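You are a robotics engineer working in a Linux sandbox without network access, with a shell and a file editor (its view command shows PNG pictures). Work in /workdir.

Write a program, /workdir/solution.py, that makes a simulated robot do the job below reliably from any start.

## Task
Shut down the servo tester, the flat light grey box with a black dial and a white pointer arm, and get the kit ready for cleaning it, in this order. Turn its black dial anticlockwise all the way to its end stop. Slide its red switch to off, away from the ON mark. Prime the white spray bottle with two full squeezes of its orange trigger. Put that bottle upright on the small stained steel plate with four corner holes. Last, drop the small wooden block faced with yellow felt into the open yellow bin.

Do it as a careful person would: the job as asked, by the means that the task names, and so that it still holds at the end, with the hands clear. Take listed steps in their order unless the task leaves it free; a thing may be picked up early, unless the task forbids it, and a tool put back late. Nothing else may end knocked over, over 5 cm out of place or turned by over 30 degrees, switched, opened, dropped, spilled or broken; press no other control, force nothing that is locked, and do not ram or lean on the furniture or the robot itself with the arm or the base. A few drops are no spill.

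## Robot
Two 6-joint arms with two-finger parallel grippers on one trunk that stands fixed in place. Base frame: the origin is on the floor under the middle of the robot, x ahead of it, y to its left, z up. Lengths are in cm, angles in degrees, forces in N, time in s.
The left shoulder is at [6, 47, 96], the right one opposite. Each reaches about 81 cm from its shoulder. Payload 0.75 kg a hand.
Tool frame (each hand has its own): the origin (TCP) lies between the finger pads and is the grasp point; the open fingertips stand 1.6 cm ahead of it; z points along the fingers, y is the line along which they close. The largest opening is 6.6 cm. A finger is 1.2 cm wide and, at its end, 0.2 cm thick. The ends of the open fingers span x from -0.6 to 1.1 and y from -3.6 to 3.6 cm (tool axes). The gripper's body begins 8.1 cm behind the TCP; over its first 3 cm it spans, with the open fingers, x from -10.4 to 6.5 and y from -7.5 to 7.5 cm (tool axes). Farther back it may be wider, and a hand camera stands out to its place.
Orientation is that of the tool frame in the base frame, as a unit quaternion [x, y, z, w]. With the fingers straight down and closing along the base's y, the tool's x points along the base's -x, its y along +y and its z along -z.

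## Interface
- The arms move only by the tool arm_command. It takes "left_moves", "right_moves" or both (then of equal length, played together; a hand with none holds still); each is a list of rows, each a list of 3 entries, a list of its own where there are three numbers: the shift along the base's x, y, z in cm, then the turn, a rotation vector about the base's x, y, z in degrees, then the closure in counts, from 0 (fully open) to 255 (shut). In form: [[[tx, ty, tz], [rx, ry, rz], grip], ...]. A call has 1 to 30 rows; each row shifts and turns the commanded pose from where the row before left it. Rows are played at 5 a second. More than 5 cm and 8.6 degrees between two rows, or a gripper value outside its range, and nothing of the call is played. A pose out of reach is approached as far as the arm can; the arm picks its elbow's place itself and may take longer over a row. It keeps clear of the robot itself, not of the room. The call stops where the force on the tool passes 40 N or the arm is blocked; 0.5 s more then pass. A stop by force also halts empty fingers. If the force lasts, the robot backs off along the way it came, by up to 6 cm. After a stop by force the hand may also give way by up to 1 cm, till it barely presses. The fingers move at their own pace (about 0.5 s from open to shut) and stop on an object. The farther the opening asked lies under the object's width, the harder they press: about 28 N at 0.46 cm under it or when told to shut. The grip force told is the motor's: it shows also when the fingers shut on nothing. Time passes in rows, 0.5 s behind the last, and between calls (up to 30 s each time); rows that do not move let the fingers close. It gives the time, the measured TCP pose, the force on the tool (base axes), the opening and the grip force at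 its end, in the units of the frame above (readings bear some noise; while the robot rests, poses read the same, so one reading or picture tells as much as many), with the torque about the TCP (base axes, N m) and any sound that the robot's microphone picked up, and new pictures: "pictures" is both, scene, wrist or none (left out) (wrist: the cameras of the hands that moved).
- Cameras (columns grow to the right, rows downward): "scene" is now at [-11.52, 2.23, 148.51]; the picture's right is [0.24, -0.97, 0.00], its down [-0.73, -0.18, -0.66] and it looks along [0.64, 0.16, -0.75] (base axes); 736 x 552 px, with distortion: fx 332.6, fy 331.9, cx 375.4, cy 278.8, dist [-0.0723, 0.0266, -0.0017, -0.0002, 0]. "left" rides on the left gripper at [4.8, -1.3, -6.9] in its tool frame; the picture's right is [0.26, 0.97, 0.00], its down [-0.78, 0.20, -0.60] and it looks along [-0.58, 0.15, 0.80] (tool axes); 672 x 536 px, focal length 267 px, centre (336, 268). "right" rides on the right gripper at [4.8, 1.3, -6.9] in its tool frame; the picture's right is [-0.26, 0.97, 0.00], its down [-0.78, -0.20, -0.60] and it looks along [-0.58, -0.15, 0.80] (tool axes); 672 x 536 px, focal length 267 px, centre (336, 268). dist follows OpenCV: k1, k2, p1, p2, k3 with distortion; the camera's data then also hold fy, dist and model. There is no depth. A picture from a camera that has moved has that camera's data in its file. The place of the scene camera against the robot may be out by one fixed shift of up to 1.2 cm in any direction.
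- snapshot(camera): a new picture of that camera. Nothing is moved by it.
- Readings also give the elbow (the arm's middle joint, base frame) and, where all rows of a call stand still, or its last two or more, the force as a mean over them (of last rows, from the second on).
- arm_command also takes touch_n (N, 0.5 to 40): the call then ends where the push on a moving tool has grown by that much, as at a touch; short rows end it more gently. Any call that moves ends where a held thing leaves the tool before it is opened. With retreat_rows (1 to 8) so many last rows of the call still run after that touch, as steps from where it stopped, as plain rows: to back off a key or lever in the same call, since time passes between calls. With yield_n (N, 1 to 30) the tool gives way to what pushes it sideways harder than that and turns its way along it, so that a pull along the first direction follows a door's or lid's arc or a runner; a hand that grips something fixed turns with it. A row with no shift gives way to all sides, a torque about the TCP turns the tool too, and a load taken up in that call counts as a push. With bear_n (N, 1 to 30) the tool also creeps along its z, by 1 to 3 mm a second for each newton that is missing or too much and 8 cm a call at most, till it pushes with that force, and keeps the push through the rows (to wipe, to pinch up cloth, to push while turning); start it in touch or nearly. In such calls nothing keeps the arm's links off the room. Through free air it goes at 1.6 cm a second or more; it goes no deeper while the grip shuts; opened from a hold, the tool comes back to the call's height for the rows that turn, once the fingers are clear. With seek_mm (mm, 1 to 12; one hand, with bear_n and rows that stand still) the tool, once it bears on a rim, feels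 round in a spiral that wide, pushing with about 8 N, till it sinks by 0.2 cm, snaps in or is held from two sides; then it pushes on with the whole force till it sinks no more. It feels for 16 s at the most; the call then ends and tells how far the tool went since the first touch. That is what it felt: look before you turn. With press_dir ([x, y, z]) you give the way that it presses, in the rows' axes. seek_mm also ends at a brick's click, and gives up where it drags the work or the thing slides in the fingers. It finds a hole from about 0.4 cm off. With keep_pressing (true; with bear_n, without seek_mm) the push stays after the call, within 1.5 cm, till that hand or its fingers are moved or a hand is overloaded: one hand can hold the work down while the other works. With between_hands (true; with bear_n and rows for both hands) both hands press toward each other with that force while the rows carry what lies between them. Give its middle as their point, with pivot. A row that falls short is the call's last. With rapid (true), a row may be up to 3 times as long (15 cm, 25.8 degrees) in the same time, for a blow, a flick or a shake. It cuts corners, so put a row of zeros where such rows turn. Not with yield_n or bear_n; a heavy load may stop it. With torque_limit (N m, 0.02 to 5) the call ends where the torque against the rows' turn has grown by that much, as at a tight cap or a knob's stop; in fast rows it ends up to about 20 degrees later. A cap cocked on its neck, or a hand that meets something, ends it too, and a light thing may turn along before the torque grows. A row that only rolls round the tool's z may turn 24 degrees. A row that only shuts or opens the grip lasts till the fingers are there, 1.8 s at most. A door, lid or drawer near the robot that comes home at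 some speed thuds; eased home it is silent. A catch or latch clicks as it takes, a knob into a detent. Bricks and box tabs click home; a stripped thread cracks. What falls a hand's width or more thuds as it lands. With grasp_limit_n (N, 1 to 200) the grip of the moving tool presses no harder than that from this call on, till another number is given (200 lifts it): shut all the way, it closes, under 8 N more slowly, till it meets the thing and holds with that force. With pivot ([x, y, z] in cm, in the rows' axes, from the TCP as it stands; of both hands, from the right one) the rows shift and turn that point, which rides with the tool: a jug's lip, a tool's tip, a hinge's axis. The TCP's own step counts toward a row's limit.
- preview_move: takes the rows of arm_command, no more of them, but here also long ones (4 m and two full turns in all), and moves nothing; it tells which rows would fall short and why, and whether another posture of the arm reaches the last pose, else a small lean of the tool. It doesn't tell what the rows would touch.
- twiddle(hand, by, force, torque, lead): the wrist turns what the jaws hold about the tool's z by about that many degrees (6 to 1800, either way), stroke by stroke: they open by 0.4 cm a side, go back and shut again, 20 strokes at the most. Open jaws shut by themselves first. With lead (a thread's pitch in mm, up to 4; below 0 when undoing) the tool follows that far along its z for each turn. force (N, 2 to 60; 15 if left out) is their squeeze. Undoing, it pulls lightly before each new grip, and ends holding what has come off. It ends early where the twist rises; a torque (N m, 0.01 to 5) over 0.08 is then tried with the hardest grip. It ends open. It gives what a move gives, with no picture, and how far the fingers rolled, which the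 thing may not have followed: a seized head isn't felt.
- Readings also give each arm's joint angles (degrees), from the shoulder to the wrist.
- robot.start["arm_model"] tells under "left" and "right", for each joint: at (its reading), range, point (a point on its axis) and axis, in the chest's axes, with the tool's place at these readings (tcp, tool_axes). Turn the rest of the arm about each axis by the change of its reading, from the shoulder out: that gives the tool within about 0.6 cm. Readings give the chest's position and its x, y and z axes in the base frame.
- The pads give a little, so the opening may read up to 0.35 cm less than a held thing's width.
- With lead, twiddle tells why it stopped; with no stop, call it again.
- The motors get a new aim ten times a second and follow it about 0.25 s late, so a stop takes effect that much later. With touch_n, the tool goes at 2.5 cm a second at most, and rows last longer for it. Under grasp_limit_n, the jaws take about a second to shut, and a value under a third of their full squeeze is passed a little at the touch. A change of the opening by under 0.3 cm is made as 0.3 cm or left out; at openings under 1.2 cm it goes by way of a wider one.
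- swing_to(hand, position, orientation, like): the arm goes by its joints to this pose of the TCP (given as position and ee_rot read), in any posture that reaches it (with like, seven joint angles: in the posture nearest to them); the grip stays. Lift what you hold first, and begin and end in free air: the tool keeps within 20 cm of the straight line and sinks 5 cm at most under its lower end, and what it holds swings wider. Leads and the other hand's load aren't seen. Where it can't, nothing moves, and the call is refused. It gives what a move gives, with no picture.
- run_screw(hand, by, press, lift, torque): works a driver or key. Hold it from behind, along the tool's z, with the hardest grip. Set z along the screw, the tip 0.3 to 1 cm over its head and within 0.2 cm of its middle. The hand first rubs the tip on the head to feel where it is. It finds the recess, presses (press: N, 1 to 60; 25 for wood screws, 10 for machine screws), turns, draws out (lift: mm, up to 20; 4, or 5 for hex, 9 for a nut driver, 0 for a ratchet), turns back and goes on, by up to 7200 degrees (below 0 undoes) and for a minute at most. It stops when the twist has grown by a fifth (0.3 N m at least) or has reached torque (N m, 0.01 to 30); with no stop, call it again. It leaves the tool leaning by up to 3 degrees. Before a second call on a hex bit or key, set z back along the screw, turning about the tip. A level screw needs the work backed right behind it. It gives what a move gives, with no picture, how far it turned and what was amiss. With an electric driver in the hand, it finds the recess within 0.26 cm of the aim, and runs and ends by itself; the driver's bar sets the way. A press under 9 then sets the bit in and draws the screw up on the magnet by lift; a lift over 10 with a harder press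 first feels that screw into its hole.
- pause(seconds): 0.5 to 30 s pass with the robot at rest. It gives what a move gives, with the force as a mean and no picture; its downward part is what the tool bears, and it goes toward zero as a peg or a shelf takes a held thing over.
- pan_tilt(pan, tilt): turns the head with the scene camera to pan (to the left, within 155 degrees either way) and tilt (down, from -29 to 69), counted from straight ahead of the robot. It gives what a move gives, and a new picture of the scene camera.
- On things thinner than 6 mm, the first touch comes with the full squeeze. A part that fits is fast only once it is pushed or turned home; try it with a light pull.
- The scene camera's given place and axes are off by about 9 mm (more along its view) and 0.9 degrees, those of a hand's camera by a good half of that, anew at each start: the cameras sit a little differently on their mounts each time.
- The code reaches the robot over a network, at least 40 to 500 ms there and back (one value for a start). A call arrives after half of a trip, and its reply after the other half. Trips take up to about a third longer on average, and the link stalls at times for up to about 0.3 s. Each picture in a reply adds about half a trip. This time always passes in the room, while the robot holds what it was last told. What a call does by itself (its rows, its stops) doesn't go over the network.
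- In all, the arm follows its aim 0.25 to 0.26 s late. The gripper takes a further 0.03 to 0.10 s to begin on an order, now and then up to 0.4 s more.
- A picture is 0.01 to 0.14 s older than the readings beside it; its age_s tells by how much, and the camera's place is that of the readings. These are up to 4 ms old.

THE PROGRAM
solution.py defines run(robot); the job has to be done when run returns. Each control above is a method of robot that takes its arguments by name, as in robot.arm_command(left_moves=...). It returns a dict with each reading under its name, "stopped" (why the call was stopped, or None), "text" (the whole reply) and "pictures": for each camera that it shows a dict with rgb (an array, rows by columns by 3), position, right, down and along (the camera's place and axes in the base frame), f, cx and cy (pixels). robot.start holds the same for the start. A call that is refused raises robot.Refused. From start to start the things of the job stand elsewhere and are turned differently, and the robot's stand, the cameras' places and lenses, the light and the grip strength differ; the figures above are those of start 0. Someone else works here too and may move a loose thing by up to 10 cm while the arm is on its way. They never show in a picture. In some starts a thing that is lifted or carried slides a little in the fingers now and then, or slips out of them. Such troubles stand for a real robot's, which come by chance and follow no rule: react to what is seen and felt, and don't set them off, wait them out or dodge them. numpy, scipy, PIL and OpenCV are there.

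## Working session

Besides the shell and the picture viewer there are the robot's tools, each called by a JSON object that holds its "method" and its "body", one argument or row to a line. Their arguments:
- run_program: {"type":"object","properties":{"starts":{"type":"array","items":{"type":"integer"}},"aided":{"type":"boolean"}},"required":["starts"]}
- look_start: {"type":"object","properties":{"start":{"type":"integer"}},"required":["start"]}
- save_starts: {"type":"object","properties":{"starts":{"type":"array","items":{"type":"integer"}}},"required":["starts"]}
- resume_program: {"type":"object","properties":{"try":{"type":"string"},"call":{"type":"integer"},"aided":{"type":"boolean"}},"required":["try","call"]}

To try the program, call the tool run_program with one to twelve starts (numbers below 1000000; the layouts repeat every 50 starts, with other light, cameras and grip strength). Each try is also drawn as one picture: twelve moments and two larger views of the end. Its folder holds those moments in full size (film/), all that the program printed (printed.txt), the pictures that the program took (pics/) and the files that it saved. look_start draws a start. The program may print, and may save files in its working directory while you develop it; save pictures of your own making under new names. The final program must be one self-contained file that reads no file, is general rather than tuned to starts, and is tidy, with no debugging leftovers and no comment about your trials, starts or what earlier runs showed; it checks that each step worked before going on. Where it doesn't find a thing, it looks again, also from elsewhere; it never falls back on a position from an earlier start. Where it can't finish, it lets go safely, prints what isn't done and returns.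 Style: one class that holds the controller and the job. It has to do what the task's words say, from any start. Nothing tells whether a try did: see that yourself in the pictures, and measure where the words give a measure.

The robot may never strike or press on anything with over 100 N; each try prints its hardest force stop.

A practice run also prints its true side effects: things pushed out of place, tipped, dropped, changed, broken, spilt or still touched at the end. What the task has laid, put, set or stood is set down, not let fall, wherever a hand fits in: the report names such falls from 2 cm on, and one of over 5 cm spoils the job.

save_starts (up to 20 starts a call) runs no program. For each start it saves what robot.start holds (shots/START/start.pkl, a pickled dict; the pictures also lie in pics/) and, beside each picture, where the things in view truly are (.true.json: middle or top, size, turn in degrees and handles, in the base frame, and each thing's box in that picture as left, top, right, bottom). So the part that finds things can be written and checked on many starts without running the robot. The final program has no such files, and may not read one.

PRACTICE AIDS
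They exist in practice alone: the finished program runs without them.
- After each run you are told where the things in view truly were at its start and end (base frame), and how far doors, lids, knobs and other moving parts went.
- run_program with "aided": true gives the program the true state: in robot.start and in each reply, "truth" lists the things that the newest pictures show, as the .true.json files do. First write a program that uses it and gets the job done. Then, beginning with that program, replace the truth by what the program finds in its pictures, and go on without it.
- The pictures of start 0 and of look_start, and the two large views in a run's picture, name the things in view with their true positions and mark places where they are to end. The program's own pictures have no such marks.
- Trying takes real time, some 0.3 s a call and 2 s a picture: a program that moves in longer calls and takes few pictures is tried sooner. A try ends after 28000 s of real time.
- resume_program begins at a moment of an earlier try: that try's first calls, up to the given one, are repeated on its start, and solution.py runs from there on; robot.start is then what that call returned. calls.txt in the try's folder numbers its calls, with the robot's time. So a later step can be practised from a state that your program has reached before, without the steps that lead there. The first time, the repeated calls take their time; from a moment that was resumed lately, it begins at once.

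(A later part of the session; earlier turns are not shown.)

```bash
cd /workdir; wc -l src/*.py; cat src/a_base.py
```

```text
  433 src/a_base.py
   86 src/b_arm.py
  447 src/c_job.py
  264 src/d_steps.py
 1230 total
"""Shut down the servo tester and get the cleaning kit ready.

Things are found by fitting the outlines of simple solid models to the pictures: first in the
scene picture, then more finely, again and again, with the camera of the hand that works on them.
Lengths are in cm, angles in degrees, poses are 4 x 4 matrices in the base frame.
"""
from itertools import pairwise, product
from types import SimpleNamespace as Record

import cv2
import numpy as np
from numpy.linalg import inv, norm
from scipy.spatial import ConvexHull
from scipy.spatial.transform import Rotation

# ---------------------------------------------------------------- poses


def shift(x, y=0.0, z=0.0):
    pose = np.eye(4)
    pose[:3, 3] = x if np.ndim(x) else (x, y, z)
    return pose


def turn(axis, degrees):
    i, j = {'x': (1, 2), 'y': (2, 0), 'z': (0, 1)}[axis]
    c, s = np.cos(np.radians(degrees)), np.sin(np.radians(degrees))
    pose = np.eye(4)
    pose[i, i], pose[i, j], pose[j, i], pose[j, j] = c, -s, s, c
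    return pose


def twist(six):
    """Pose (or a stack of poses) from a shift and a rotation vector."""
    six = np.asarray(six, float)
    pose = np.tile(np.eye(4), six.shape[:-1] + (1, 1))
    pose[..., :3, :3] = Rotation.from_rotvec(np.radians(six[..., 3:])).as_matrix()
    pose[..., :3, 3] = six[..., :3]
    return pose


def step_between(a, b):
    """Shift and rotation vector, in base axes, that lead from pose a to pose b."""
    spin = Rotation.from_matrix(b[:3, :3] @ a[:3, :3].T).as_rotvec(degrees=True)
    return b[:3, 3] - a[:3, 3], spin


def between(a, b, share):
    move, spin = step_between(a, b)
    return shift(a[:3, 3] + share * move) @ twist(np.r_[0, 0, 0, share * spin]) @ shift(-a[:3, 3]) @ a


def straight(poses, pace):
    """Poses along straight lines through the given ones, at most pace cm or twice as many degrees apart."""
    path = [poses[0]]
    for a, b in pairwise(poses):
        move, spin = step_between(a, b)
        count = int(max(norm(move), norm(spin) / 2) / pace) + 1
        path += [between(a, b, (i + 1) / count) for i in range(count)]
    return path


def apply(pose, points):
    return np.asarray(points) @ np.swapaxes(pose[..., :3, :3], -1, -2) + pose[..., None, :3, 3]


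def bearing(vector):
    return np.degrees(np.arctan2(vector[1], vector[0]))


def wrap(degrees, period=360):
    return (degrees + period / 2) % period - period / 2


def tilt_of(pose):
    return np.degrees(np.arccos(np.clip(pose[2, 2], -1, 1)))


def tool_pose(position, heading, lean):
    """Fingers closing level, pointing down and raised by lean toward the heading."""
    return shift(position) @ turn('z', heading) @ turn('y', 180 - lean)


# ---------------------------------------------------------------- models

BENCH_Z = 90.0

# How a material differs from what lies round it, as weights on log red, green and blue.
# Any other material shows by contrast of whatever kind.
CONTRAST = {'black': (-0.6, -0.6, -0.6), 'panel': (-6, 0, 6.5), 'red': (1.6, -1.6, 0),
            'orange': (1.6, 0, -1.6), 'yellow': (0, 2, -2.3), 'wood': (2, -0.5, -2.5)}

# Each material's colour against the bench's (brightness, red over green, green over blue), with its spread.
COLOUR_AXES = np.array([[1 / 3, 1, 0], [1 / 3, -1, 1], [1 / 3, 0, -1]], np.float32)
COLOURS = {'bench': ((-0.1, 0, 0), (0.3, 0.04, 0.05)),
           'panel': ((0.05, -0.06, -0.06), (0.2, 0.04, 0.04)),
           'black': ((-1.2, -0.03, -0.08), (0.5, 0.1, 0.1)),
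           'red': ((-0.65, 0.65, -0.1), (0.4, 0.25, 0.15)),
           'white': ((-0.2, -0.04, -0.03), (0.25, 0.04, 0.05)),
           'orange': ((-0.75, 0.4, 0.7), (0.45, 0.15, 0.3)),
           'steel': ((-0.32, -0.05, -0.08), (0.15, 0.04, 0.04)),
           'wood': ((-0.55, 0.19, 0.17), (0.25, 0.06, 0.08)),
           'felt': ((-0.8, 0.03, 0.32), (0.3, 0.06, 0.13)),
           'yellow': ((-0.8, 0.17, 1.05), (0.4, 0.1, 0.35))}


def solid(points, material):
    hull = ConvexHull(np.asarray(points, float))
    return Record(points=hull.points[hull.vertices], material=material, area=hull.area,
                  planes=np.unique(hull.equations.round(5), axis=0))


def slab(x, y, z, material, radius=0.0):
    """Box over the given ranges, its upright edges rounded by radius."""
    angles = np.radians(np.arange(11.25, 360, 22.5))
    ring = [[np.where(v > 0, high - radius, low + radius) + 1.02 * radius * v
             for v, (low, high) in ((np.cos(a), x), (np.sin(a), y))] for a in angles]
    return solid([(*point, level) for point in ring for level in z], material)


def lathe(x, y, rings, material, power=2.0):
    """Upright round body; a ring is (z, radius) or (z, half length, half width)."""
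    angles = np.radians(np.arange(0, 360, 15))
    c, s = (np.sign(v) * abs(v) ** (2 / power) for v in (np.cos(angles), np.sin(angles)))
    return solid(np.vstack([np.c_[x + r[1] * c, y + r[-1] * s, np.full(len(c), r[0])]
                            for r in rings]), material)


def prism(profile, half_width, material):
    return solid([(x, y, z) for x, z in profile for y in (-half_width, half_width)], material)


DIAL = np.array([-0.6, 3.9, 4.65])
SWITCH_ON = np.array([-2.4, 7.4, 4.32])
SWITCH_TRAVEL = 1.0


def tester_model(slid=0.0):
    x, y, z = SWITCH_ON - (slid, 0, 0)
    knob = [(DIAL[2] + 0.55 * np.sin(a), 1.2 * np.cos(a))
            for a in np.radians([-70, -40, -15, 15, 40, 70])]
    return [slab((-5, 5), (-8.5, 8.5), (0, 3.05), 'black', 0.3),
            slab((-4.95, 4.95), (-8.45, 8.45), (3, 3.2), 'panel', 0.3),
            slab((-4.58, -2.64), (-6.84, -0.77), (3.1, 3.33), 'black', 0.08),
            lathe(-3.5, 0.78, [(3.1, 0.88), (3.54, 0.88)], 'black'),
            slab((-4.18, -1.62), (6.68, 8.33), (3.1, 3.31), 'black', 0.15),
            slab((-1.13, 0.74), (-5.68, -1.02), (3.1, 5.3), 'black'),
            lathe(*DIAL[:2], [(3.1, 0.52), (DIAL[2], 0.52)], 'black'),
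            lathe(*DIAL[:2], knob, 'black'),
            slab((x - 0.57, x + 0.57), (y - 0.75, y + 0.75), (3.2, z), 'red', 0.15)]


def bottle_model():
    """Origin under the neck, x toward the nozzle."""
    body = [(0, 3.8, 2.25), (0.5, 4.19, 2.6), (7.7, 4.19, 2.6), (8.9, 3.89, 2.45), (13.67, 1.49, 1.44)]
    return [lathe(0, 0, body, 'white', 2.3),
            lathe(0, 0, [(12, 1.39), (16.44, 1.39)], 'white'),
            prism([(-4.06, 18.46), (-3.66, 18.36), (-1.9, 19.2), (-2.5, 22.5), (-3.2, 21.5)], 1.1, 'white'),
            prism([(-1.9, 19.2), (1, 19.3), (4.49, 20.3), (4.49, 22.2), (4.2, 22.5), (-2.4, 22.5)],
                  1.1, 'white'),
            lathe(0, 0, [(18.15, 1.0), (19.5, 1.0)], 'orange'),
            lathe(0, 0, [(16.44, 1.55), (18.25, 1.55)], 'orange'),
            slab((4.4, 5.94), (-0.63, 0.63), (20.69, 22.27), 'orange'),
            prism([(3.39, 20.3), (3.92, 20.3), (4.64, 17.83), (4.09, 17.83)], 0.59, 'orange'),
            prism([(3.91, 15.72), (4.32, 15.72), (4.64, 17.83), (4.09, 17.83)], 0.59, 'orange')]


def plate_model():
    holes = [lathe(x, y, [(0.3, 0.38), (0.51, 0.38)], 'black') for x in (-5.9, 5.9) for y in (-3.5, 3.5)]
    return [slab((-7.35, 7.35), (-4.85, 4.85), (0, 0.5), 'steel', 1.2)] + holes


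def block_model():
    top = np.vstack([slab((-3.5, 3.5), (-2.25, 2.25), (2.2, 3.4), 'wood', 0.35).points,
                     slab((-3.2, 3.2), (-1.95, 1.95), (3.6, 3.7), 'wood', 0.2).points])
    return [slab((-3.42, 3.42), (-2.12, 2.12), (0, 2.2), 'felt', 0.1), solid(top, 'wood')]


def bin_model():
    return [solid(np.vstack([slab((-5.5, 5.5), (-3.4, 3.4), (0, 1), 'yellow', 1).points,
                             slab((-5.6, 5.6), (-3.6, 3.6), (4, 5.2), 'yellow', 1).points]), 'yellow')]


def finger_model(gap):
    """Both fingers in the tool frame; their roots only hide things."""
    sections = ((1.6, (-0.2, 0.77), (0.01, 0.16)), (-3.8, (-2.1, 1.83), (0.52, 2.58)))
    blades = [solid([(x, side * (gap / 2 + y), z) for z, xs, ys in sections for x in xs for y in ys],
                    'black') for side in (-1, 1)]
    roots = [slab((-2.2, 2), sorted(side * (gap / 2 + y) for y in (0.4, 4.2)), (-8, -3.3), None)
             for side in (-1, 1)]
    return blades + roots


# ---------------------------------------------------------------- pictures


def view_of(picture):
    pose = shift(np.array(picture['position'], float))
    axes = np.array([picture['right'], picture['down'], picture['along']]).T
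    pose[:3, :3] = Rotation.from_matrix(axes).as_matrix()
    smooth = cv2.GaussianBlur(picture['rgb'].astype(np.float32), (0, 0), 0.7)
    hidden = np.ones(smooth.shape[:2], np.uint8)
    hidden[4:-4, 4:-4] = 0
    return Record(log=np.log(smooth + 15), hidden=hidden, pose=pose,
                  focus=np.array([picture['f'], picture.get('fy', picture['f'])]),
                  centre=np.array([picture['cx'], picture['cy']]),
                  dist=np.array(picture.get('dist', np.zeros(5)), float))


def project(view, points):
    """Pixels of points that are given in the camera's frame."""
    depth = np.maximum(points[..., 2], 0.5)
    x, y = points[..., 0] / depth, points[..., 1] / depth
    if view.dist.any():
        k1, k2, p1, p2, k3 = view.dist
        r = np.minimum(x * x + y * y, 3)
        x, y = x * k + 2 * p1 * x * y + p2 * (r + 2 * x * x), y * k + p1 * (r + 2 * y * y) + 2 * p2 * x * y
    return np.stack([x, y], -1) * view.focus + view.centre


def sample(image, pixels):
    grid = np.atleast_2d(pixels[..., 0]).astype(np.float32), np.atleast_2d(pixels[..., 1]).astype(np.float32)
    values = cv2.remap(image, *grid, cv2.INTER_LINEAR, borderMode=cv2.BORDER_REPLICATE)
    return values.reshape(pixels.shape[:-1] + image.shape[2:])


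def hide(view, parts, placed, rim):
    """Mark what the parts cover as not to be used; placed is their pose in the camera's frame."""
    for part in parts:
        hull = cv2.convexHull(project(view, apply(placed, part.points)).astype(np.int32))
        cv2.fillConvexPoly(view.hidden, hull, 1)
        cv2.polylines(view.hidden, [hull], True, 1, 2 * rim)


def first_hit(parts, eye, targets):
    """Number of the part that the ray from the eye through each target meets first, or -1."""
    depth = np.full((len(parts) + 1, len(targets)), 1e9)
    for i, part in enumerate(parts):
        slope = (targets - eye) @ part.planes[:, :3].T
        meet = -(part.planes[:, :3] @ eye + part.planes[:, 3]) / np.where(abs(slope) < 1e-9, 1e-9, slope)
        near, far = np.where(slope < 0, meet, 0).max(1), np.where(slope >= 0, meet, np.inf).min(1)
        depth[i + 1] = np.where(near < far, near, np.inf)
    return depth.argmin(0) - 1


def outline(parts, view, placed, count):
    """Points on the model's visible edges, their outward directions in the picture and their contrasts."""
    edges = [np.zeros((1, 9))]
    for i, part in enumerate(parts):
        corners = apply(placed, part.points)
        if part.material and corners[:, 2].min() > 0.6:
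            pixels = project(view, corners)
            a = cv2.convexHull(pixels.astype(np.float32), returnPoints=False).ravel()
            b = np.roll(a, -1)
            edges.append(np.c_[part.points[a], part.points[b], pixels[b] - pixels[a], np.full(len(a), i)])
    edges = np.vstack(edges)
    size = np.array(view.hidden.shape[::-1])
    lengths = norm(edges[:, 6:8], axis=1) + 1e-9
    ends = np.cumsum(lengths)
    along = np.arange(0.5, ends[-1], 1.5)
    k = np.searchsorted(ends, along)
    share = ((ends[k] - along) / lengths[k])[:, None]
    points = edges[k, :3] * share + edges[k, 3:6] * (1 - share)
    chosen = np.flatnonzero((abs(project(view, apply(placed, points)) - size / 2) < size / 2).all(1))
    chosen = chosen[::len(chosen) // count + 1]
    k, points = k[chosen], points[chosen]
    normals = edges[k][:, [7, 6]] * [1, -1] / lengths[k, None]
    owner = edges[k, 8].astype(int)
    pixel = (np.c_[normals, np.zeros(len(k))] * apply(placed, points)[:, 2:] / view.focus[0]) @ placed[:3, :3]
    eye = inv(placed)[:3, 3]
    inside, outside = first_hit(parts, eye, points - 0.5 * pixel), first_hit(parts, eye, points + pixel)
    materials = np.array([part.material or '' for part in parts] + [''])
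    keep = (inside == owner) & (outside < owner) & (materials[outside] != materials[owner])
    weights = np.array([CONTRAST.get(part.material, (0, 0, 0)) for part in parts], np.float32)
    return points[keep], normals[keep], weights[owner[keep]]


def edge_strength(step, weights):
    """How well the steps in log colour, inside minus outside, suit the contrasts: -1 to 1."""
    plain = 0.6 * abs(step).sum(-1) + 3 * abs(step[..., 0] - step[..., 2])
    return np.tanh(1.5 * np.where(weights.any(-1), (step * weights).sum(-1), plain))


def find_edges(view, pixels, normals, weights, reach):
    """Distance to the likeliest edge along each normal, and its strength."""
    offsets = np.arange(-reach - 2, reach + 3.0)
    profile = sample(view.log, pixels[:, None] + offsets[:, None] * normals[:, None])
    response = edge_strength(0.1 * (profile[:, :-2] - profile[:, 2:]), weights[:, None])
    before, peak, after, offsets = response[:, :-2], response[:, 1:-1], response[:, 2:], offsets[2:-2]
    strength = np.where((peak >= before) & (peak > after), np.tanh(10 * peak.clip(0)), 0)
    best = np.arange(len(pixels)), (strength * np.exp(-(offsets / reach) ** 2)).argmax(1)
    bend = np.minimum((before - 2 * peak + after)[best], -1e-7)
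    return offsets[best[1]] + np.clip(0.5 * (before - after)[best] / bend, -0.5, 0.5), strength[best]


def refine(parts, view, place, cov, state, reaches):
    """Pull the model's outline onto the picture's edges, against a prior of zero mean."""
    prior, nudges = inv(cov), 0.01 * np.eye(len(cov))
    for reach in reaches:
        points, normals, weights = outline(parts, view, place(state), 500)
        pixels = project(view, apply(place(state), points))
        seen = sample(view.hidden, pixels) == 0 if len(points) else np.zeros(0, bool)
        if seen.sum() < 15:
            return Record(state=state, cov=cov, score=0.0, seen=0.0)
        points, normals, weights, pixels = points[seen], normals[seen], weights[seen], pixels[seen]
        miss, strength = find_edges(view, pixels, normals, weights, reach)
        slope = ((project(view, apply(place(state + nudges), points)) - pixels) * normals).sum(-1).T / 0.01
        change = np.zeros(len(cov))
        for scale in np.geomspace(reach, max(reach / 4, 0.7), 4):
            weight = 0.1 * strength ** 2 / (1 + ((miss - slope @ change) / scale) ** 2) ** 2
            information = slope.T @ (slope * weight[:, None]) + prior
            change = np.linalg.solve(information, slope.T @ (weight * miss) - prior @ state)
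        state = state + change
    score = np.mean(strength * np.exp(-((miss - slope @ change) / 1.5) ** 2))
    return Record(state=state, cov=inv(information), score=score, seen=seen.mean())


def locate(parts, view, place, cov, rng, effort=8):
    """Fit the model to the picture.

    place maps states, expected to have zero mean and covariance cov, to poses in the camera's frame.
    Random states are tried in ever narrower swarms, and the best are refined.
    """
    size, root = len(cov), np.linalg.cholesky(cov)
    points, normals, weights = outline(parts, view, place(np.zeros(size)), 160)
    if len(points) < 10:
        return Record(state=np.zeros(size), cov=cov, score=0.0, seen=0.0)
    states = np.zeros((effort, size))
    for scale in (1, 0.4, 0.15):
        swarm = states[:, None] + scale * rng.standard_normal((effort, 160, size)) @ root.T
        pixels = project(view, apply(place(swarm.reshape(-1, size)), points))
        blur = np.clip(0.25 * np.median(pixels[:160].std(0)), 1.5, 8)
        step = sample(view.log, pixels - blur * normals) - sample(view.log, pixels + blur * normals)
        merit = np.where(sample(view.hidden, pixels), 0.25, edge_strength(step, weights))
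        merit = merit.mean(1).reshape(effort, -1)
        states = swarm[np.arange(effort), merit.argmax(1)]
    best = states[np.argsort(-merit.max(1))[:(effort + 2) // 3]]
    reaches = (6, 4, 3, 2, 2) if effort > 1 else (4, 3, 2)
    return max((refine(parts, view, place, cov, state, reaches) for state in best), key=lambda fit: fit.score)


def bench_grid(step):
    return np.array([(x, y, BENCH_Z) for x in np.arange(18, 85, step) for y in np.arange(-62, 62, step)])


def likeness(view):
    """For each material, a picture of how much each pixel looks like it: 0 to 1."""
    grid = bench_grid(2)
    pixels = project(view, apply(inv(view.pose), grid[(abs(grid[:, :2] - (57, 0)) < (12, 45)).all(1)]))
    tones = sample(view.log, pixels[sample(view.hidden, pixels) == 0])
    bench = np.median(tones[tones.sum(1) >= np.median(tones.sum(1))], axis=0)
    colour = (view.log - bench) @ COLOUR_AXES
    return {name: np.where(view.hidden, 0.1, np.exp(-0.5 * (((colour - mean) / spread) ** 2).sum(-1)))
            .astype(np.float32) for name, (mean, spread) in COLOURS.items()}


def colour_merit(parts, view, maps, pose, shifts, rng):
    """How well the picture's colours suit the model at pose, moved by each of the shifts."""
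    points = np.vstack([rng.dirichlet(np.full(len(part.points), 4 / len(part.points)), 60) @ part.points
                        for part in parts])
    owner = np.repeat(np.arange(len(parts)), 60)
    seen = first_hit(parts, (inv(pose) @ view.pose)[:3, 3], points) == owner
    materials = np.array([part.material for part in parts])[owner]
    areas = np.array([part.area for part in parts])[owner]
    merits, weights = [], []
    for material in np.unique(materials[seen]):
        group = seen & (materials == material)
        chosen = apply(pose, rng.choice(points[group], 24, p=areas[group] / areas[group].sum()))
        pixels = project(view, apply(inv(view.pose), chosen + shifts[:, None]))
        merits.append(sample(maps[material], pixels).mean(1))
        weights.append(areas[group].sum() ** 0.3)
    return np.exp(np.average(np.log(np.array(merits) + 0.05), axis=0, weights=weights))


def settle_on(parts, view, maps, pose, rng, effort):
    """Fit the model near pose, sliding and turning it on the level, and judge it by edges and colours."""
    def moved(state):
        spin = twist(state @ np.eye(6)[[0, 1, 5]])
        return shift(pose[:3, 3]) @ spin @ shift(-pose[:3, 3]) @ pose

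    fit = locate(parts, view, lambda state: inv(view.pose) @ moved(state), np.diag([1.2, 1.2, 14]) ** 2,
                 rng, effort)
    fit.pose = moved(fit.state)
    colour = colour_merit(parts, view, maps, fit.pose, np.zeros((1, 3)), rng)[0]
    fit.merit = fit.score * colour * min(1, fit.seen / 0.5)
    return fit


def search(parts, view, maps, rest, rng):
    """The best fit of the model anywhere on the bench; rest is how it lies there."""
    shifts = bench_grid(1.5) - (50, 0, BENCH_Z)
    poses = [shift(50, 0, BENCH_Z) @ turn('z', yaw) @ rest for yaw in range(0, 360, 20)]
    merits = np.array([colour_merit(parts, view, maps, pose, shifts, rng) for pose in poses])
    fits, worst = [], 0.5 * merits.max()
    while len(fits) < 30 and merits.max() > worst:
        i, j = np.unravel_index(merits.argmax(), merits.shape)
        fits.append(settle_on(parts, view, maps, shift(shifts[j]) @ poses[i], rng, 1))
        near = norm(shifts - shifts[j], axis=1) < 3
        merits[:, near] *= 0.97
        merits[np.ix_(np.arange(i - 1, i + 2) % len(poses), near)] = 0
    fits.sort(key=lambda fit: -fit.merit)
    return max((settle_on(parts, view, maps, fit.pose, rng, 4) for fit in fits[:3]), key=lambda fit: fit.merit)


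def dial_mark(view, placed):
    """Bearing of the dial's white mark on the tester, or None if it doesn't show."""
    angles, offsets = np.arange(-180, 180, 1.5), np.linspace(-0.24, 0.24, 13)
    stripes = np.array([(r, side, 0) for side in (-0.19, 0, 0.19) for r in np.linspace(0.05, 0.85, 9)])
    marks = np.array([apply(turn('z', angle), stripes) for angle in angles]).reshape(-1, 3)
    centres = np.array([(x, y, 0.55) for x, y in product(offsets, offsets)]) + DIAL
    pixels = project(view, apply(placed, centres[:, None] + marks))
    tone = sample(view.log, pixels).mean(-1).reshape(len(centres), len(angles), 3, -1)
    ridge = (tone[:, :, 1] - np.maximum(tone[:, :, 0], tone[:, :, 2])).mean(-1).max(0)
    return angles[ridge.argmax()] if ridge.max() > 0.25 else None


def switch_travel(view, placed, rng):
    """How far the red switch stands from ON, or None if it doesn't show."""
    knob = tester_model(SWITCH_TRAVEL / 2)[-1:]
    fit = locate(knob, view, lambda state: placed @ twist(-state * np.eye(6)[0]), np.array([[0.25]]), rng, 2)
    return SWITCH_TRAVEL / 2 + fit.state[0] if fit.score * fit.seen > 0.2 else None


def bin_filled(view, placed):
    """Whether much of the bin's inside shows another colour than its yellow."""
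    inside = [(x, y, 3) for x in np.linspace(-4, 4, 17) for y in np.linspace(-2, 2, 9)]
    rim = [(x, y, 4.8) for x in np.linspace(-4.5, 4.5, 19) for y in (-3.2, 3.2)]
    yellow = []
    for points in (inside, rim):
        pixels = project(view, apply(placed, points))
        yellow.append((sample(view.log, pixels) @ COLOUR_AXES[:, 2])[sample(view.hidden, pixels) == 0])
    return min(map(len, yellow)) > 10 and np.mean(yellow[0] < 0.55 * np.median(yellow[1])) > 0.3
```

```bash
cd /workdir; cat src/b_arm.py src/c_job.py
```

```text
# ---------------------------------------------------------------- arms

JOINT_LOW = np.array([-175, -104, 16, -175, -105, -175])
JOINT_HIGH = np.array([175, 70, 178, 175, 126, 175])
UPPER_ARM, FOREARM, HAND = np.array([6, 0, 30]), 30, 20
OPEN_GAP = 6.6


def shoulder(hand):
    return np.array([6, -47 * hand.side, 96])


def links(hand, joints):
    """Poses of the elbow and of the tool."""
    swing, lift, bend, roll, pitch, spin = joints
    s = hand.side
    elbow = shift(shoulder(hand)) @ turn('z', s * swing) @ turn('y', lift) @ shift(UPPER_ARM)
    wrist = elbow @ turn('y', bend - 90) @ shift(FOREARM) @ turn('x', s * roll) @ turn('y', pitch)
    return elbow, wrist @ turn('x', s * spin) @ shift(HAND) @ turn('y', 90)


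def solve(hand, pose, flip):
    """Joint angles for a tool pose, with the wrist pitched to the side that flip (1 or -1) gives.

    A pose out of reach gives the stretched arm.
    """
    wrist = pose[:3, 3] - HAND * pose[:3, 2] - shoulder(hand)
    span, upper = norm(wrist), norm(UPPER_ARM)
    rise = np.degrees(np.arcsin(wrist[2] / span))
    above, below = (np.degrees(np.arccos(np.clip((a * a + span * span - b * b) / (2 * a * span), -1, 1)))
                    for a, b in ((upper, FOREARM), (FOREARM, upper)))
    lift = bearing(UPPER_ARM[::2]) - rise - above
    m = (turn('z', bearing(wrist)) @ turn('y', below - rise)).T @ pose @ turn('y', -90)
    pitch = flip * np.degrees(np.arccos(np.clip(m[0, 0], -1, 1)))
    roll, spin = bearing(flip * np.array([-m[2, 0], m[1, 0]])), bearing(flip * m[0, [2, 1]])
    s = hand.side
    return np.array([s * bearing(wrist), lift, 90 - rise + below - lift, s * roll, pitch, s * spin])


def wrist_radius(joints):
    lift, slope = np.radians([joints[1], joints[1] + joints[2]])
    return UPPER_ARM[0] * np.cos(lift) + UPPER_ARM[2] * np.sin(lift) + FOREARM * np.sin(slope)


def joint_room(joints):
    """Degrees that are left to the nearest end of a joint, or to the stretched elbow."""
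    return min((joints - JOINT_LOW).min(), (JOINT_HIGH - joints).min())


def strain(joints):
    """How near the posture is to the end of a joint or of the reach, or to a singularity: 1 is too near."""
    return max(0, (30 - joint_room(joints)) / 23, (75 - joints[2]) / 37, (30 - abs(joints[4])) / 22,
               (20 - wrist_radius(joints)) / 12)


def friction_band(joints):
    """How far each joint trails its command while it moves."""
    return np.array([0.17, 0.45 + 0.014 * wrist_radius(joints), 0.42, 0.12, 0.2, 0.15])


def sag(joints):
    """How far each joint's command lies off it to bear the arm's weight."""
    return np.array([0, -0.032 * (wrist_radius(joints) - 7), -0.4, 0, 0, 0])


# Balls (x, y, z, radius) in the tool frame that cover the gripper and, last, its open fingers.
GRIPPER_BALLS = np.array(
    [(x, y, -9.3, 1.9) for x in (-1.1, 1.1) for y in (-5.9, -3, 0, 3, 5.9)]
    + [(4.6, 0, -8.6, 2.3), (-5, 0, -11, 2.8), (-8, 0, -11, 2.8), (0, 0, -14, 4), (0, 0, -19, 4.2)]
    + [(0, side * y, z, r) for side in (-1, 1) for y, z, r in ((5, -5.5, 2.3), (4.4, -2.2, 1.6), (3.5, 0.7, 1))])
FINGER_BALLS = 6


def arm_balls(hand, joints):
    """Balls that cover forearm, gripper and fingers, in this order."""
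    elbow, tool = links(hand, joints)
    forearm = np.linspace(elbow[:3, 3], tool[:3, 3] - HAND * tool[:3, 2], 7)[:-1]
    return np.vstack([np.c_[forearm, np.full(6, 4)],
                      np.c_[apply(tool, GRIPPER_BALLS[:, :3]), GRIPPER_BALLS[:, 3]]])


def distance_to(thing, balls):
    """Least distance between a thing and the balls."""
    local = apply(inv(thing.pose), balls[:, :3])
    return min(((local @ part.planes[:, :3].T + part.planes[:, 3]).max(1) - balls[:, 3]).min()
               for part in thing.parts)
# ---------------------------------------------------------------- the job

STANDOFF = 12
PARK = (28, 52, 119)
DIAL_STOP = 60
SWITCH_TOP = 4.0
PLATE_TOP, BIN_RIM = 0.5, 5.2
TRIGGER_OPEN, TRIGGER_SHUT, TRIGGER_Z = 1.48, 0.8, 16.0
NECK_Z, BLOCK_GRIP_Z = 14.7, 2.7
ATTEMPTS = 8

# Expected errors: of a thing found from afar, of the hand against its readings, and their growth in a move.
THING_DOUBT = np.array([2, 2, 0.2, 0.3, 0.3, 7])
HAND_DOUBT = np.array([0.2, 0.2, 0.2, 2.5, 2.5, 2.5])
GROWING_DOUBT = np.array([0.15, 0.15, 0.02, 0.1, 0.1, 1, 0.1, 0.1, 0.1, 0.6, 0.6, 0.6])


def grasp_at(point, heading, lean, depth, roll=0):
    """Tool pose that has the point in the middle of the pads, depth ahead of the TCP."""
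    return tool_pose(point, heading, lean) @ turn('z', roll) @ shift(-0.28, 0, -depth)


def about(point, pose):
    return shift(point) @ pose @ shift(-np.asarray(point))


def raised(pose, height):
    return shift(0, 0, height) @ pose


def backed(pose, distance):
    return pose @ shift(0, 0, -distance)


def option(cost, grasp, *stations):
    """A way to work on a thing: the tool's pose on it, and the poses that this frame then passes."""
    return Record(cost=cost, grasp=grasp, stations=stations)


def new_thing(name, parts, sure, rests=()):
    """sure is the merit from which a find is trusted; rests are other ways in which the thing can lie."""
    return Record(name=name, parts=parts, sure=sure, rests=[np.eye(4), *rests], pose=None, merit=0.0)


class Job:
    """Controller of both arms and the steps of the job. A RuntimeError is a setback: the step starts anew."""

    def __init__(self, robot):
        self.robot = robot
        self.rng = np.random.default_rng(0)
        self.hands = [Record(name=name, side=side, opening=OPEN_GAP, slack=np.zeros(6), skew=np.eye(4),
                             mount_score=0.0, load=None, engaged=False)
                      for name, side in (('right', 1), ('left', -1))]
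        self.read(robot.start)
        self.head = robot.start['head pan, tilt']
        for hand in self.hands:
            hand.mount = hand.given_mount = inv(hand.pose) @ view_of(robot.start['pictures'][hand.name]).pose
        self.bottle = new_thing('bottle', bottle_model(), 0.18)
        self.block = new_thing('block', block_model(), 0.33)
        self.bin = new_thing('bin', bin_model(), 0.3)
        self.tester = new_thing('tester', tester_model(), 0.17)
        self.plate = new_thing('plate', plate_model(), 0.17)
        self.things = [self.bottle, self.block, self.bin, self.tester, self.plate]
        self.drift = np.zeros(3)
        self.landmark = None
        self.doubt = None
        self.bench = None
        self.squeezes = 0

    def run(self):
        steps = [('turn the dial to its stop', self.turn_dial),
                 ('slide the switch to off', self.switch_off),
                 ('prime the bottle', self.prime_bottle),
                 ('put the bottle on the plate', self.place_bottle),
                 ('drop the block into the bin', self.drop_block)]
        for number, (name, step) in enumerate(steps):
            if not self.attempt(name, step):
                print('Not done:', '; '.join(name for name, _ in steps[number:]))
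                return
        print('All done.')

    def attempt(self, name, step):
        """Run a step until it reports that its result holds; the hands end clear in any case."""
        for _ in range(ATTEMPTS):
            try:
                self.withdraw()
                if step():
                    break
            except (RuntimeError, self.robot.Refused) as setback:
                print(f'Setback ({name}): {setback}')
        else:
            step = None
        try:
            self.withdraw()
        except (RuntimeError, self.robot.Refused) as setback:
            print(f'Setback (withdrawing): {setback}')
        return step is not None

    # ------------------------------------------------------------ moving

    def read(self, reply):
        for hand in self.hands:
            hand.pose = shift(np.array(reply[hand.name + '_position']))
            hand.pose[:3, :3] = Rotation.from_quat(reply[hand.name + '_ee_rot']).as_matrix()
            hand.joints = np.delete(reply[hand.name + '_joint angles'], 2)
            hand.gap = reply[hand.name + '_finger_gap']

    def call(self, control, **arguments):
        reply = control(**arguments)
        self.read(reply)
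        if reply['stopped']:
            raise RuntimeError(reply['stopped'])
        return reply

    def play(self, hand, aims, openings, **options):
        """Send the steps between the aims as rows; gives the text of the replies."""
        rows = []
        for (a, b), opening in zip(pairwise(aims), openings):
            move, spin = step_between(a, b)
            count = int(max(norm(move) / 4.8, norm(spin) / 8.4)) + 1
            closure = int(np.clip(255 * (1 - opening / OPEN_GAP), 0, 255))
            rows += [[(move / count).tolist(), (spin / count).tolist(), closure]] * count
        return ' '.join(self.call(self.robot.arm_command, **{hand.name + '_moves': rows[i:i + 30]}, **options)['text']
                        for i in range(0, len(rows), 30))

    def grip(self, hand, opening, force=200):
        hand.opening = opening
        self.play(hand, [hand.pose] * 2, [opening], grasp_limit_n=force)

    def move(self, hand, *goals, pace=2.0, openings=None):
        """Lead the tool straight through the goals, allowing for the sag and friction of the joints."""
        flip = np.sign(hand.joints[4]) or 1
        path = straight([hand.pose] + [goal @ inv(hand.skew) for goal in goals], pace)
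        postures = np.array([solve(hand, pose, flip) for pose in path])
        if abs(np.diff(postures, axis=0)).max() > 40 or joint_room(postures[1:]) < 0:
            raise RuntimeError('the arm cannot follow this line')
        aims = []
        for joints, change in zip(postures, np.diff(postures, axis=0, prepend=postures[:1])):
            band = friction_band(joints)
            hand.slack = np.clip(hand.slack + 12 * change, -band, band)
            aims.append(links(hand, joints + sag(joints) + hand.slack)[1])
        text = self.play(hand, aims, openings or [hand.opening] * len(path))
        hand.opening = openings[-1] if openings else hand.opening
        reached = solve(hand, hand.pose, flip)
        stuck = abs(reached - postures[0]) < 0.1
        hand.slack = np.clip(hand.slack + stuck * (postures[-1] - reached), -band, band)
        return text

    def settle(self, hand, goal, tolerance=0.12):
        for _ in range(4):
            miss, spin = step_between(hand.pose @ hand.skew, goal)
            if norm(miss) < tolerance and norm(spin) < 1:
                return
            self.move(hand, goal)
        if norm(step_between(hand.pose @ hand.skew, goal)[0]) > tolerance + 0.4:
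            raise RuntimeError('the hand does not get to its place')

    def swing(self, hand, joints):
        pose = links(hand, joints)[1]
        self.call(self.robot.swing_to, hand=hand.name, position=pose[:3, 3].tolist(),
                  orientation=Rotation.from_matrix(pose[:3, :3]).as_quat().tolist(),
                  like=np.insert(joints, 2, 0).tolist())
        band = friction_band(joints)
        hand.slack = np.clip(joints - hand.joints - sag(joints), -band, band)

    def travel(self, hand, goal):
        """Go through free air to a posture, by a way round if the direct one comes too near anything."""
        def room(joints):
            balls = arm_balls(hand, joints)
            return min(self.distance(balls, self.things), (balls[:, 2] - balls[:, 3]).min() - BENCH_Z - 3,
                       wrist_radius(joints) - 4, joint_room(joints))

        def way(via):
            return np.vstack([np.linspace(start, via, 9), np.linspace(via, goal, 9)[1:]])

        start = hand.joints
        middle, shares = (start + goal) / 2, np.linspace(0, 1, 17)
        wanted = np.minimum(6, np.minimum(room(start) + 15 * shares, room(goal) + 15 * shares[::-1])) - 1
        best, best_lack = None, np.inf
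        for spread in np.linspace(0, 35, 60):
            postures = way(middle + spread * (self.rng.standard_normal(6) - (0, 0.5, 0, 0, 0, 0)))
            lack = max(need - room(joints) for need, joints in zip(wanted, postures))
            if lack < best_lack:
                best, best_lack = postures, lack
            if lack <= 0:
                break
        if best_lack > 2:
            raise RuntimeError('no free way')
        for number, joints in enumerate(best):
            far = abs(joints - hand.joints).max() > (8 if number == 8 and spread else 40)
            if number == 16 or far and abs(joints[4]) > 15:
                self.swing(hand, joints)

    def park(self, hand):
        goal = solve(hand, tool_pose(np.multiply(PARK, (1, -hand.side, 1)), 0, 15), 1)
        if abs(goal - hand.joints).max() > 8:
            self.travel(hand, goal)

    def set_down(self, hand, goal):
        """Lower what the hand holds to the goal, and on until it is borne."""
        load = hand.load
        for depth in (0.6, 1.2, 1.8):
            target = raised(goal, -depth) @ load.grasp
            self.move(hand, target, pace=0.5)
            if (hand.pose @ hand.skew)[2, 3] > target[2, 3] + 0.2:
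                break
        self.release(hand, load.opening)
        load.thing.pose = goal

    def release(self, hand, opening):
        self.grip(hand, opening)
        hand.load = None

    def put_back(self, hand):
        """Set what the hand holds down where it came from or, failing that, where it is."""
        load = hand.load
        origin, load.origin = load.origin, None
        if hand.gap < load.width - 1:
            self.release(hand, load.opening)
        elif origin is None:
            self.set_down(hand, raised(load.thing.pose, load.height - load.thing.pose[2, 3]))
        else:
            self.carry(hand, *self.route(hand, raised(origin, 2)))
            self.set_down(hand, origin)

    def back_out(self, hand):
        """Draw the fingers straight back, as far as the arm can."""
        pose, flip = hand.pose @ hand.skew, np.sign(hand.joints[4]) or 1
        for distance in np.arange(STANDOFF, 0, -1.5):
            postures = np.array([solve(hand, backed(hand.pose, back), flip) for back in np.linspace(0, distance, 7)])
            if joint_room(postures[1:]) > 1 and abs(np.diff(postures, axis=0)).max() < 35:
                self.move(hand, backed(pose, 2), backed(pose, distance))
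                break
        hand.engaged = False

    def withdraw(self):
        """Let go safely of whatever is held and take both hands out of the way."""
        for hand in self.hands:
            if hand.load:
                self.put_back(hand)
            elif hand.engaged and hand.opening < hand.gap - 0.3:
                self.grip(hand, hand.gap + 1.5)
            if hand.engaged:
                self.back_out(hand)
            self.park(hand)

    # ------------------------------------------------------------ seeing

    def picture(self, camera):
        return view_of(self.robot.snapshot(camera=camera)['pictures'][camera])

    def scene_view(self):
        view = self.picture('scene')
        view.pose = shift(self.drift) @ view.pose
        for hand in self.hands:
            balls = arm_balls(hand, hand.joints)
            centres = apply(inv(view.pose), balls[:, :3])
            for pixel, radius in zip(project(view, centres), (balls[:, 3] + 1) * view.focus[0] / centres[:, 2]):
                if radius > 0:
                    cv2.circle(view.hidden, pixel.astype(int).tolist(), int(radius), 1, -1)
        return view

    def hand_view(self, hand):
        """A picture of the hand's camera, placed by all that is known, with the fingers masked."""
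        view = self.picture(hand.name)
        hand.pose = view.pose @ inv(hand.given_mount)
        if hand.mount_score < 0.8 and hand.gap > OPEN_GAP - 0.2:
            fit = locate(finger_model(hand.gap), view, lambda state: inv(hand.given_mount @ twist(state)),
                         np.diag([0.4, 0.4, 0.4, 0.5, 0.5, 0.5]) ** 2, self.rng, 16)
            if fit.score > hand.mount_score:
                hand.mount, hand.mount_score = hand.given_mount @ twist(fit.state), fit.score
        view.pose = hand.pose @ hand.skew @ hand.mount
        hide(view, finger_model(hand.gap), inv(hand.mount), 7)
        if hand.load:
            hide(view, hand.load.thing.parts, inv(hand.load.grasp @ hand.mount), 12)
        return view

    def views(self):
        """The scene from the head, then the bench from each hand in turn."""
        for pan, tilt in ((0, 45), (-20, 36)):
            if abs(np.subtract(self.head, (pan, tilt))).max() > 2:
                self.head = self.call(self.robot.pan_tilt, pan=pan, tilt=tilt)['head pan, tilt']
            yield self.scene_view()
        for (x, y, heading), hand in product(((34, 16, 15), (44, 30, 60)), self.hands):
            self.travel(hand, solve(hand, tool_pose((x, -y * hand.side, 120), heading * hand.side, 20), 1))
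            self.grip(hand, OPEN_GAP)
            view = self.hand_view(hand)
            self.park(hand)
            yield view

    def find(self, thing, view, maps):
        """Look for the thing where it last was, else everywhere."""
        fits = [] if thing.pose is None else [settle_on(thing.parts, view, maps, thing.pose, self.rng, 4)]
        for rest in thing.rests:
            if not any(fit.merit > 1.2 * thing.sure for fit in fits):
                fits.append(search(thing.parts, view, maps, rest, self.rng))
        fit = max(fits, key=lambda fit: fit.merit)
        if fit.merit > max(thing.merit, 0.6 * thing.sure):
            thing.pose, thing.merit = fit.pose, fit.merit
            hide(view, thing.parts, inv(view.pose) @ thing.pose, 1)

    def survey(self, *needed):
        """Find all things anew, looking from further places while a needed one is in doubt."""
        for thing in self.things:
            thing.merit = 0.0
        for number, view in enumerate(self.views()):
            maps = likeness(view)
            for thing in self.things:
                if thing.merit < thing.sure:
                    self.find(thing, view, maps)
            if number == 0:
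                self.bench = Record(view=view, likeness=maps['bench'])
                self.use_landmark()
            if all(thing.merit >= thing.sure for thing in needed):
                break
        for thing in needed:
            if not thing.merit:
                raise RuntimeError(f'the {thing.name} is not to be seen')

    def use_landmark(self):
        """Learn the scene camera's error from a thing that a hand has just seen from near."""
        if self.landmark and self.landmark.thing.merit:
            error = self.landmark.position - self.landmark.thing.pose[:3, 3]
            if norm(error) < 7:
                self.correct_scene(error)
        self.landmark = None

    def correct_scene(self, error, but=None):
        correction = shift(error[0], error[1])
        self.drift = self.drift + correction[:3, 3]
        self.bench.view.pose = correction @ self.bench.view.pose
        for thing in self.things:
            if thing is not but and thing.pose is not None:
                thing.pose = correction @ thing.pose

    def look(self, hand, thing, loose=None):
        """Fit the thing in the hand's picture, and with it the hand's skew against its readings.

        loose gives how far the thing may have moved since the last look. Gives the picture, truly placed.
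        """
        view = self.hand_view(hand)
        if loose is not None:
            self.doubt[:6, :6] += np.diag(np.square(loose))

        def place(state):
            camera = hand.pose @ hand.skew @ twist(state[..., 6:]) @ hand.mount
            return inv(camera) @ thing.pose @ twist(state[..., :6])

        fit = locate(thing.parts, view, place, self.doubt, self.rng, 12)
        if fit.score < 0.25 or fit.seen < 0.15:
            raise RuntimeError(f'the {thing.name} is not where it was')
        thing.pose, hand.skew = thing.pose @ twist(fit.state[:6]), hand.skew @ twist(fit.state[6:])
        self.doubt = fit.cov + np.diag(GROWING_DOUBT ** 2)
        view.pose = hand.pose @ hand.skew @ hand.mount
        return view

    def first_look(self, hand, thing):
        """Sight a thing known only from the scene picture, and put the other things right by it."""
        before = thing.pose[:3, 3]
        self.doubt = np.diag(np.r_[THING_DOUBT, HAND_DOUBT] ** 2)
        self.doubt[:3, :3] = thing.pose[:3, :3].T @ self.doubt[:3, :3] @ thing.pose[:3, :3]
        self.doubt[3:6, 3:6] = thing.pose[:3, :3].T @ self.doubt[3:6, 3:6] @ thing.pose[:3, :3]
        view = self.look(hand, thing)
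        error = thing.pose[:3, 3] - before
        if norm(error) > 3.5:
            self.landmark = Record(thing=thing, position=thing.pose[:3, 3])
            raise RuntimeError(f'the {thing.name} is {norm(error):.0f} cm from where it seemed to be')
        self.correct_scene(error, but=thing)
        return view

    def look_at_load(self, hand):
        """See how the held thing now lies in the fingers."""
        load = hand.load
        view = self.picture(hand.name)
        hide(view, finger_model(hand.gap), inv(hand.mount), 7)
        fit = locate(load.thing.parts, view, lambda state: inv(hand.mount) @ twist(state) @ inv(load.grasp),
                     np.diag([0.4, 0.15, 0.4, 1.5, 6, 1.5]) ** 2, self.rng, 12)
        if fit.score > 0.3:
            load.grasp = load.grasp @ inv(twist(fit.state))

    # ------------------------------------------------------------ planning

    @staticmethod
    def distance(balls, things):
        return min((distance_to(thing, balls) for thing in things if thing.pose is not None), default=np.inf)

    def clearance(self, hand, postures, thing):
        """Least distance of the arm to the bench and to all things but the one that it works on."""
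        balls = np.vstack([arm_balls(hand, joints) for joints in postures])
        body = np.vstack([arm_balls(hand, joints)[:-FINGER_BALLS] for joints in postures])
        others = [other for other in self.things if other is not thing]
        tall = [other for other in others if other is self.bottle]
        return min(self.distance(body, others), self.distance(balls, tall), (body[:, 2] - body[:, 3]).min() - BENCH_Z)

    def plan(self, thing, options, hands=None):
        """The best of the options, with the hand and postures for it, or None if none is feasible."""
        plans = []
        for choice in options:
            first, last = thing.pose @ choice.grasp, (choice.stations or [thing.pose])[-1] @ choice.grasp
            poses = [backed(first, STANDOFF), first, *(station @ choice.grasp for station in choice.stations),
                     backed(last, 8)]
            for hand, flip in product(hands or self.hands, (1, -1)):
                worst = 0
                for pose in poses:
                    worst = max(worst, strain(solve(hand, pose, flip)))
                    if worst > 1:
                        break
                else:
                    plans.append(Record(cost=choice.cost + 2 * worst ** 3, hand=hand, flip=flip, poses=poses,
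                                        thing=thing, grasp=choice.grasp, origin=thing.pose, stations=choice.stations))
        best = None
        for plan in sorted(plans, key=lambda plan: plan.cost):
            if best and plan.cost >= best.cost:
                break
            postures = np.array([solve(plan.hand, pose, plan.flip) for pose in straight(plan.poses, 5)])
            if max(map(strain, postures)) > 1 or abs(np.diff(postures, axis=0)).max() > 50:
                continue
            room = self.clearance(plan.hand, postures, thing)
            plan.cost += 0.1 * max(0, 6 - room) ** 2
            plan.start = postures[0]
            if room > 2 and not (best and plan.cost >= best.cost):
                best = plan
        return best

    def approach(self, plan, opening, stops=(7, 3.5)):
        """Bring the open fingers round the thing, steering by the hand's camera."""
        hand, thing = plan.hand, plan.thing
        self.grip(hand, OPEN_GAP)
        self.travel(hand, plan.start)
        hand.skew = np.eye(4)
        self.first_look(hand, thing)
        hand.opening, hand.engaged = opening, True
        self.settle(hand, backed(thing.pose @ plan.grasp, STANDOFF - 1), 0.6)
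        for distance in stops:
            self.settle(hand, backed(thing.pose @ plan.grasp, distance), 0.3)
            view = self.look(hand, thing)
        return view

    def close_in(self, plan):
        for distance in (2.2, 0):
            self.settle(plan.hand, backed(plan.thing.pose @ plan.grasp, distance))

    def pinch(self, hand, force, least, most):
        self.grip(hand, 0, force)
        self.call(self.robot.pause, seconds=0.5)
        if not least < hand.gap < most:
            raise RuntimeError(f'the fingers shut to {hand.gap:.1f} cm, which is not what they should hold')
```

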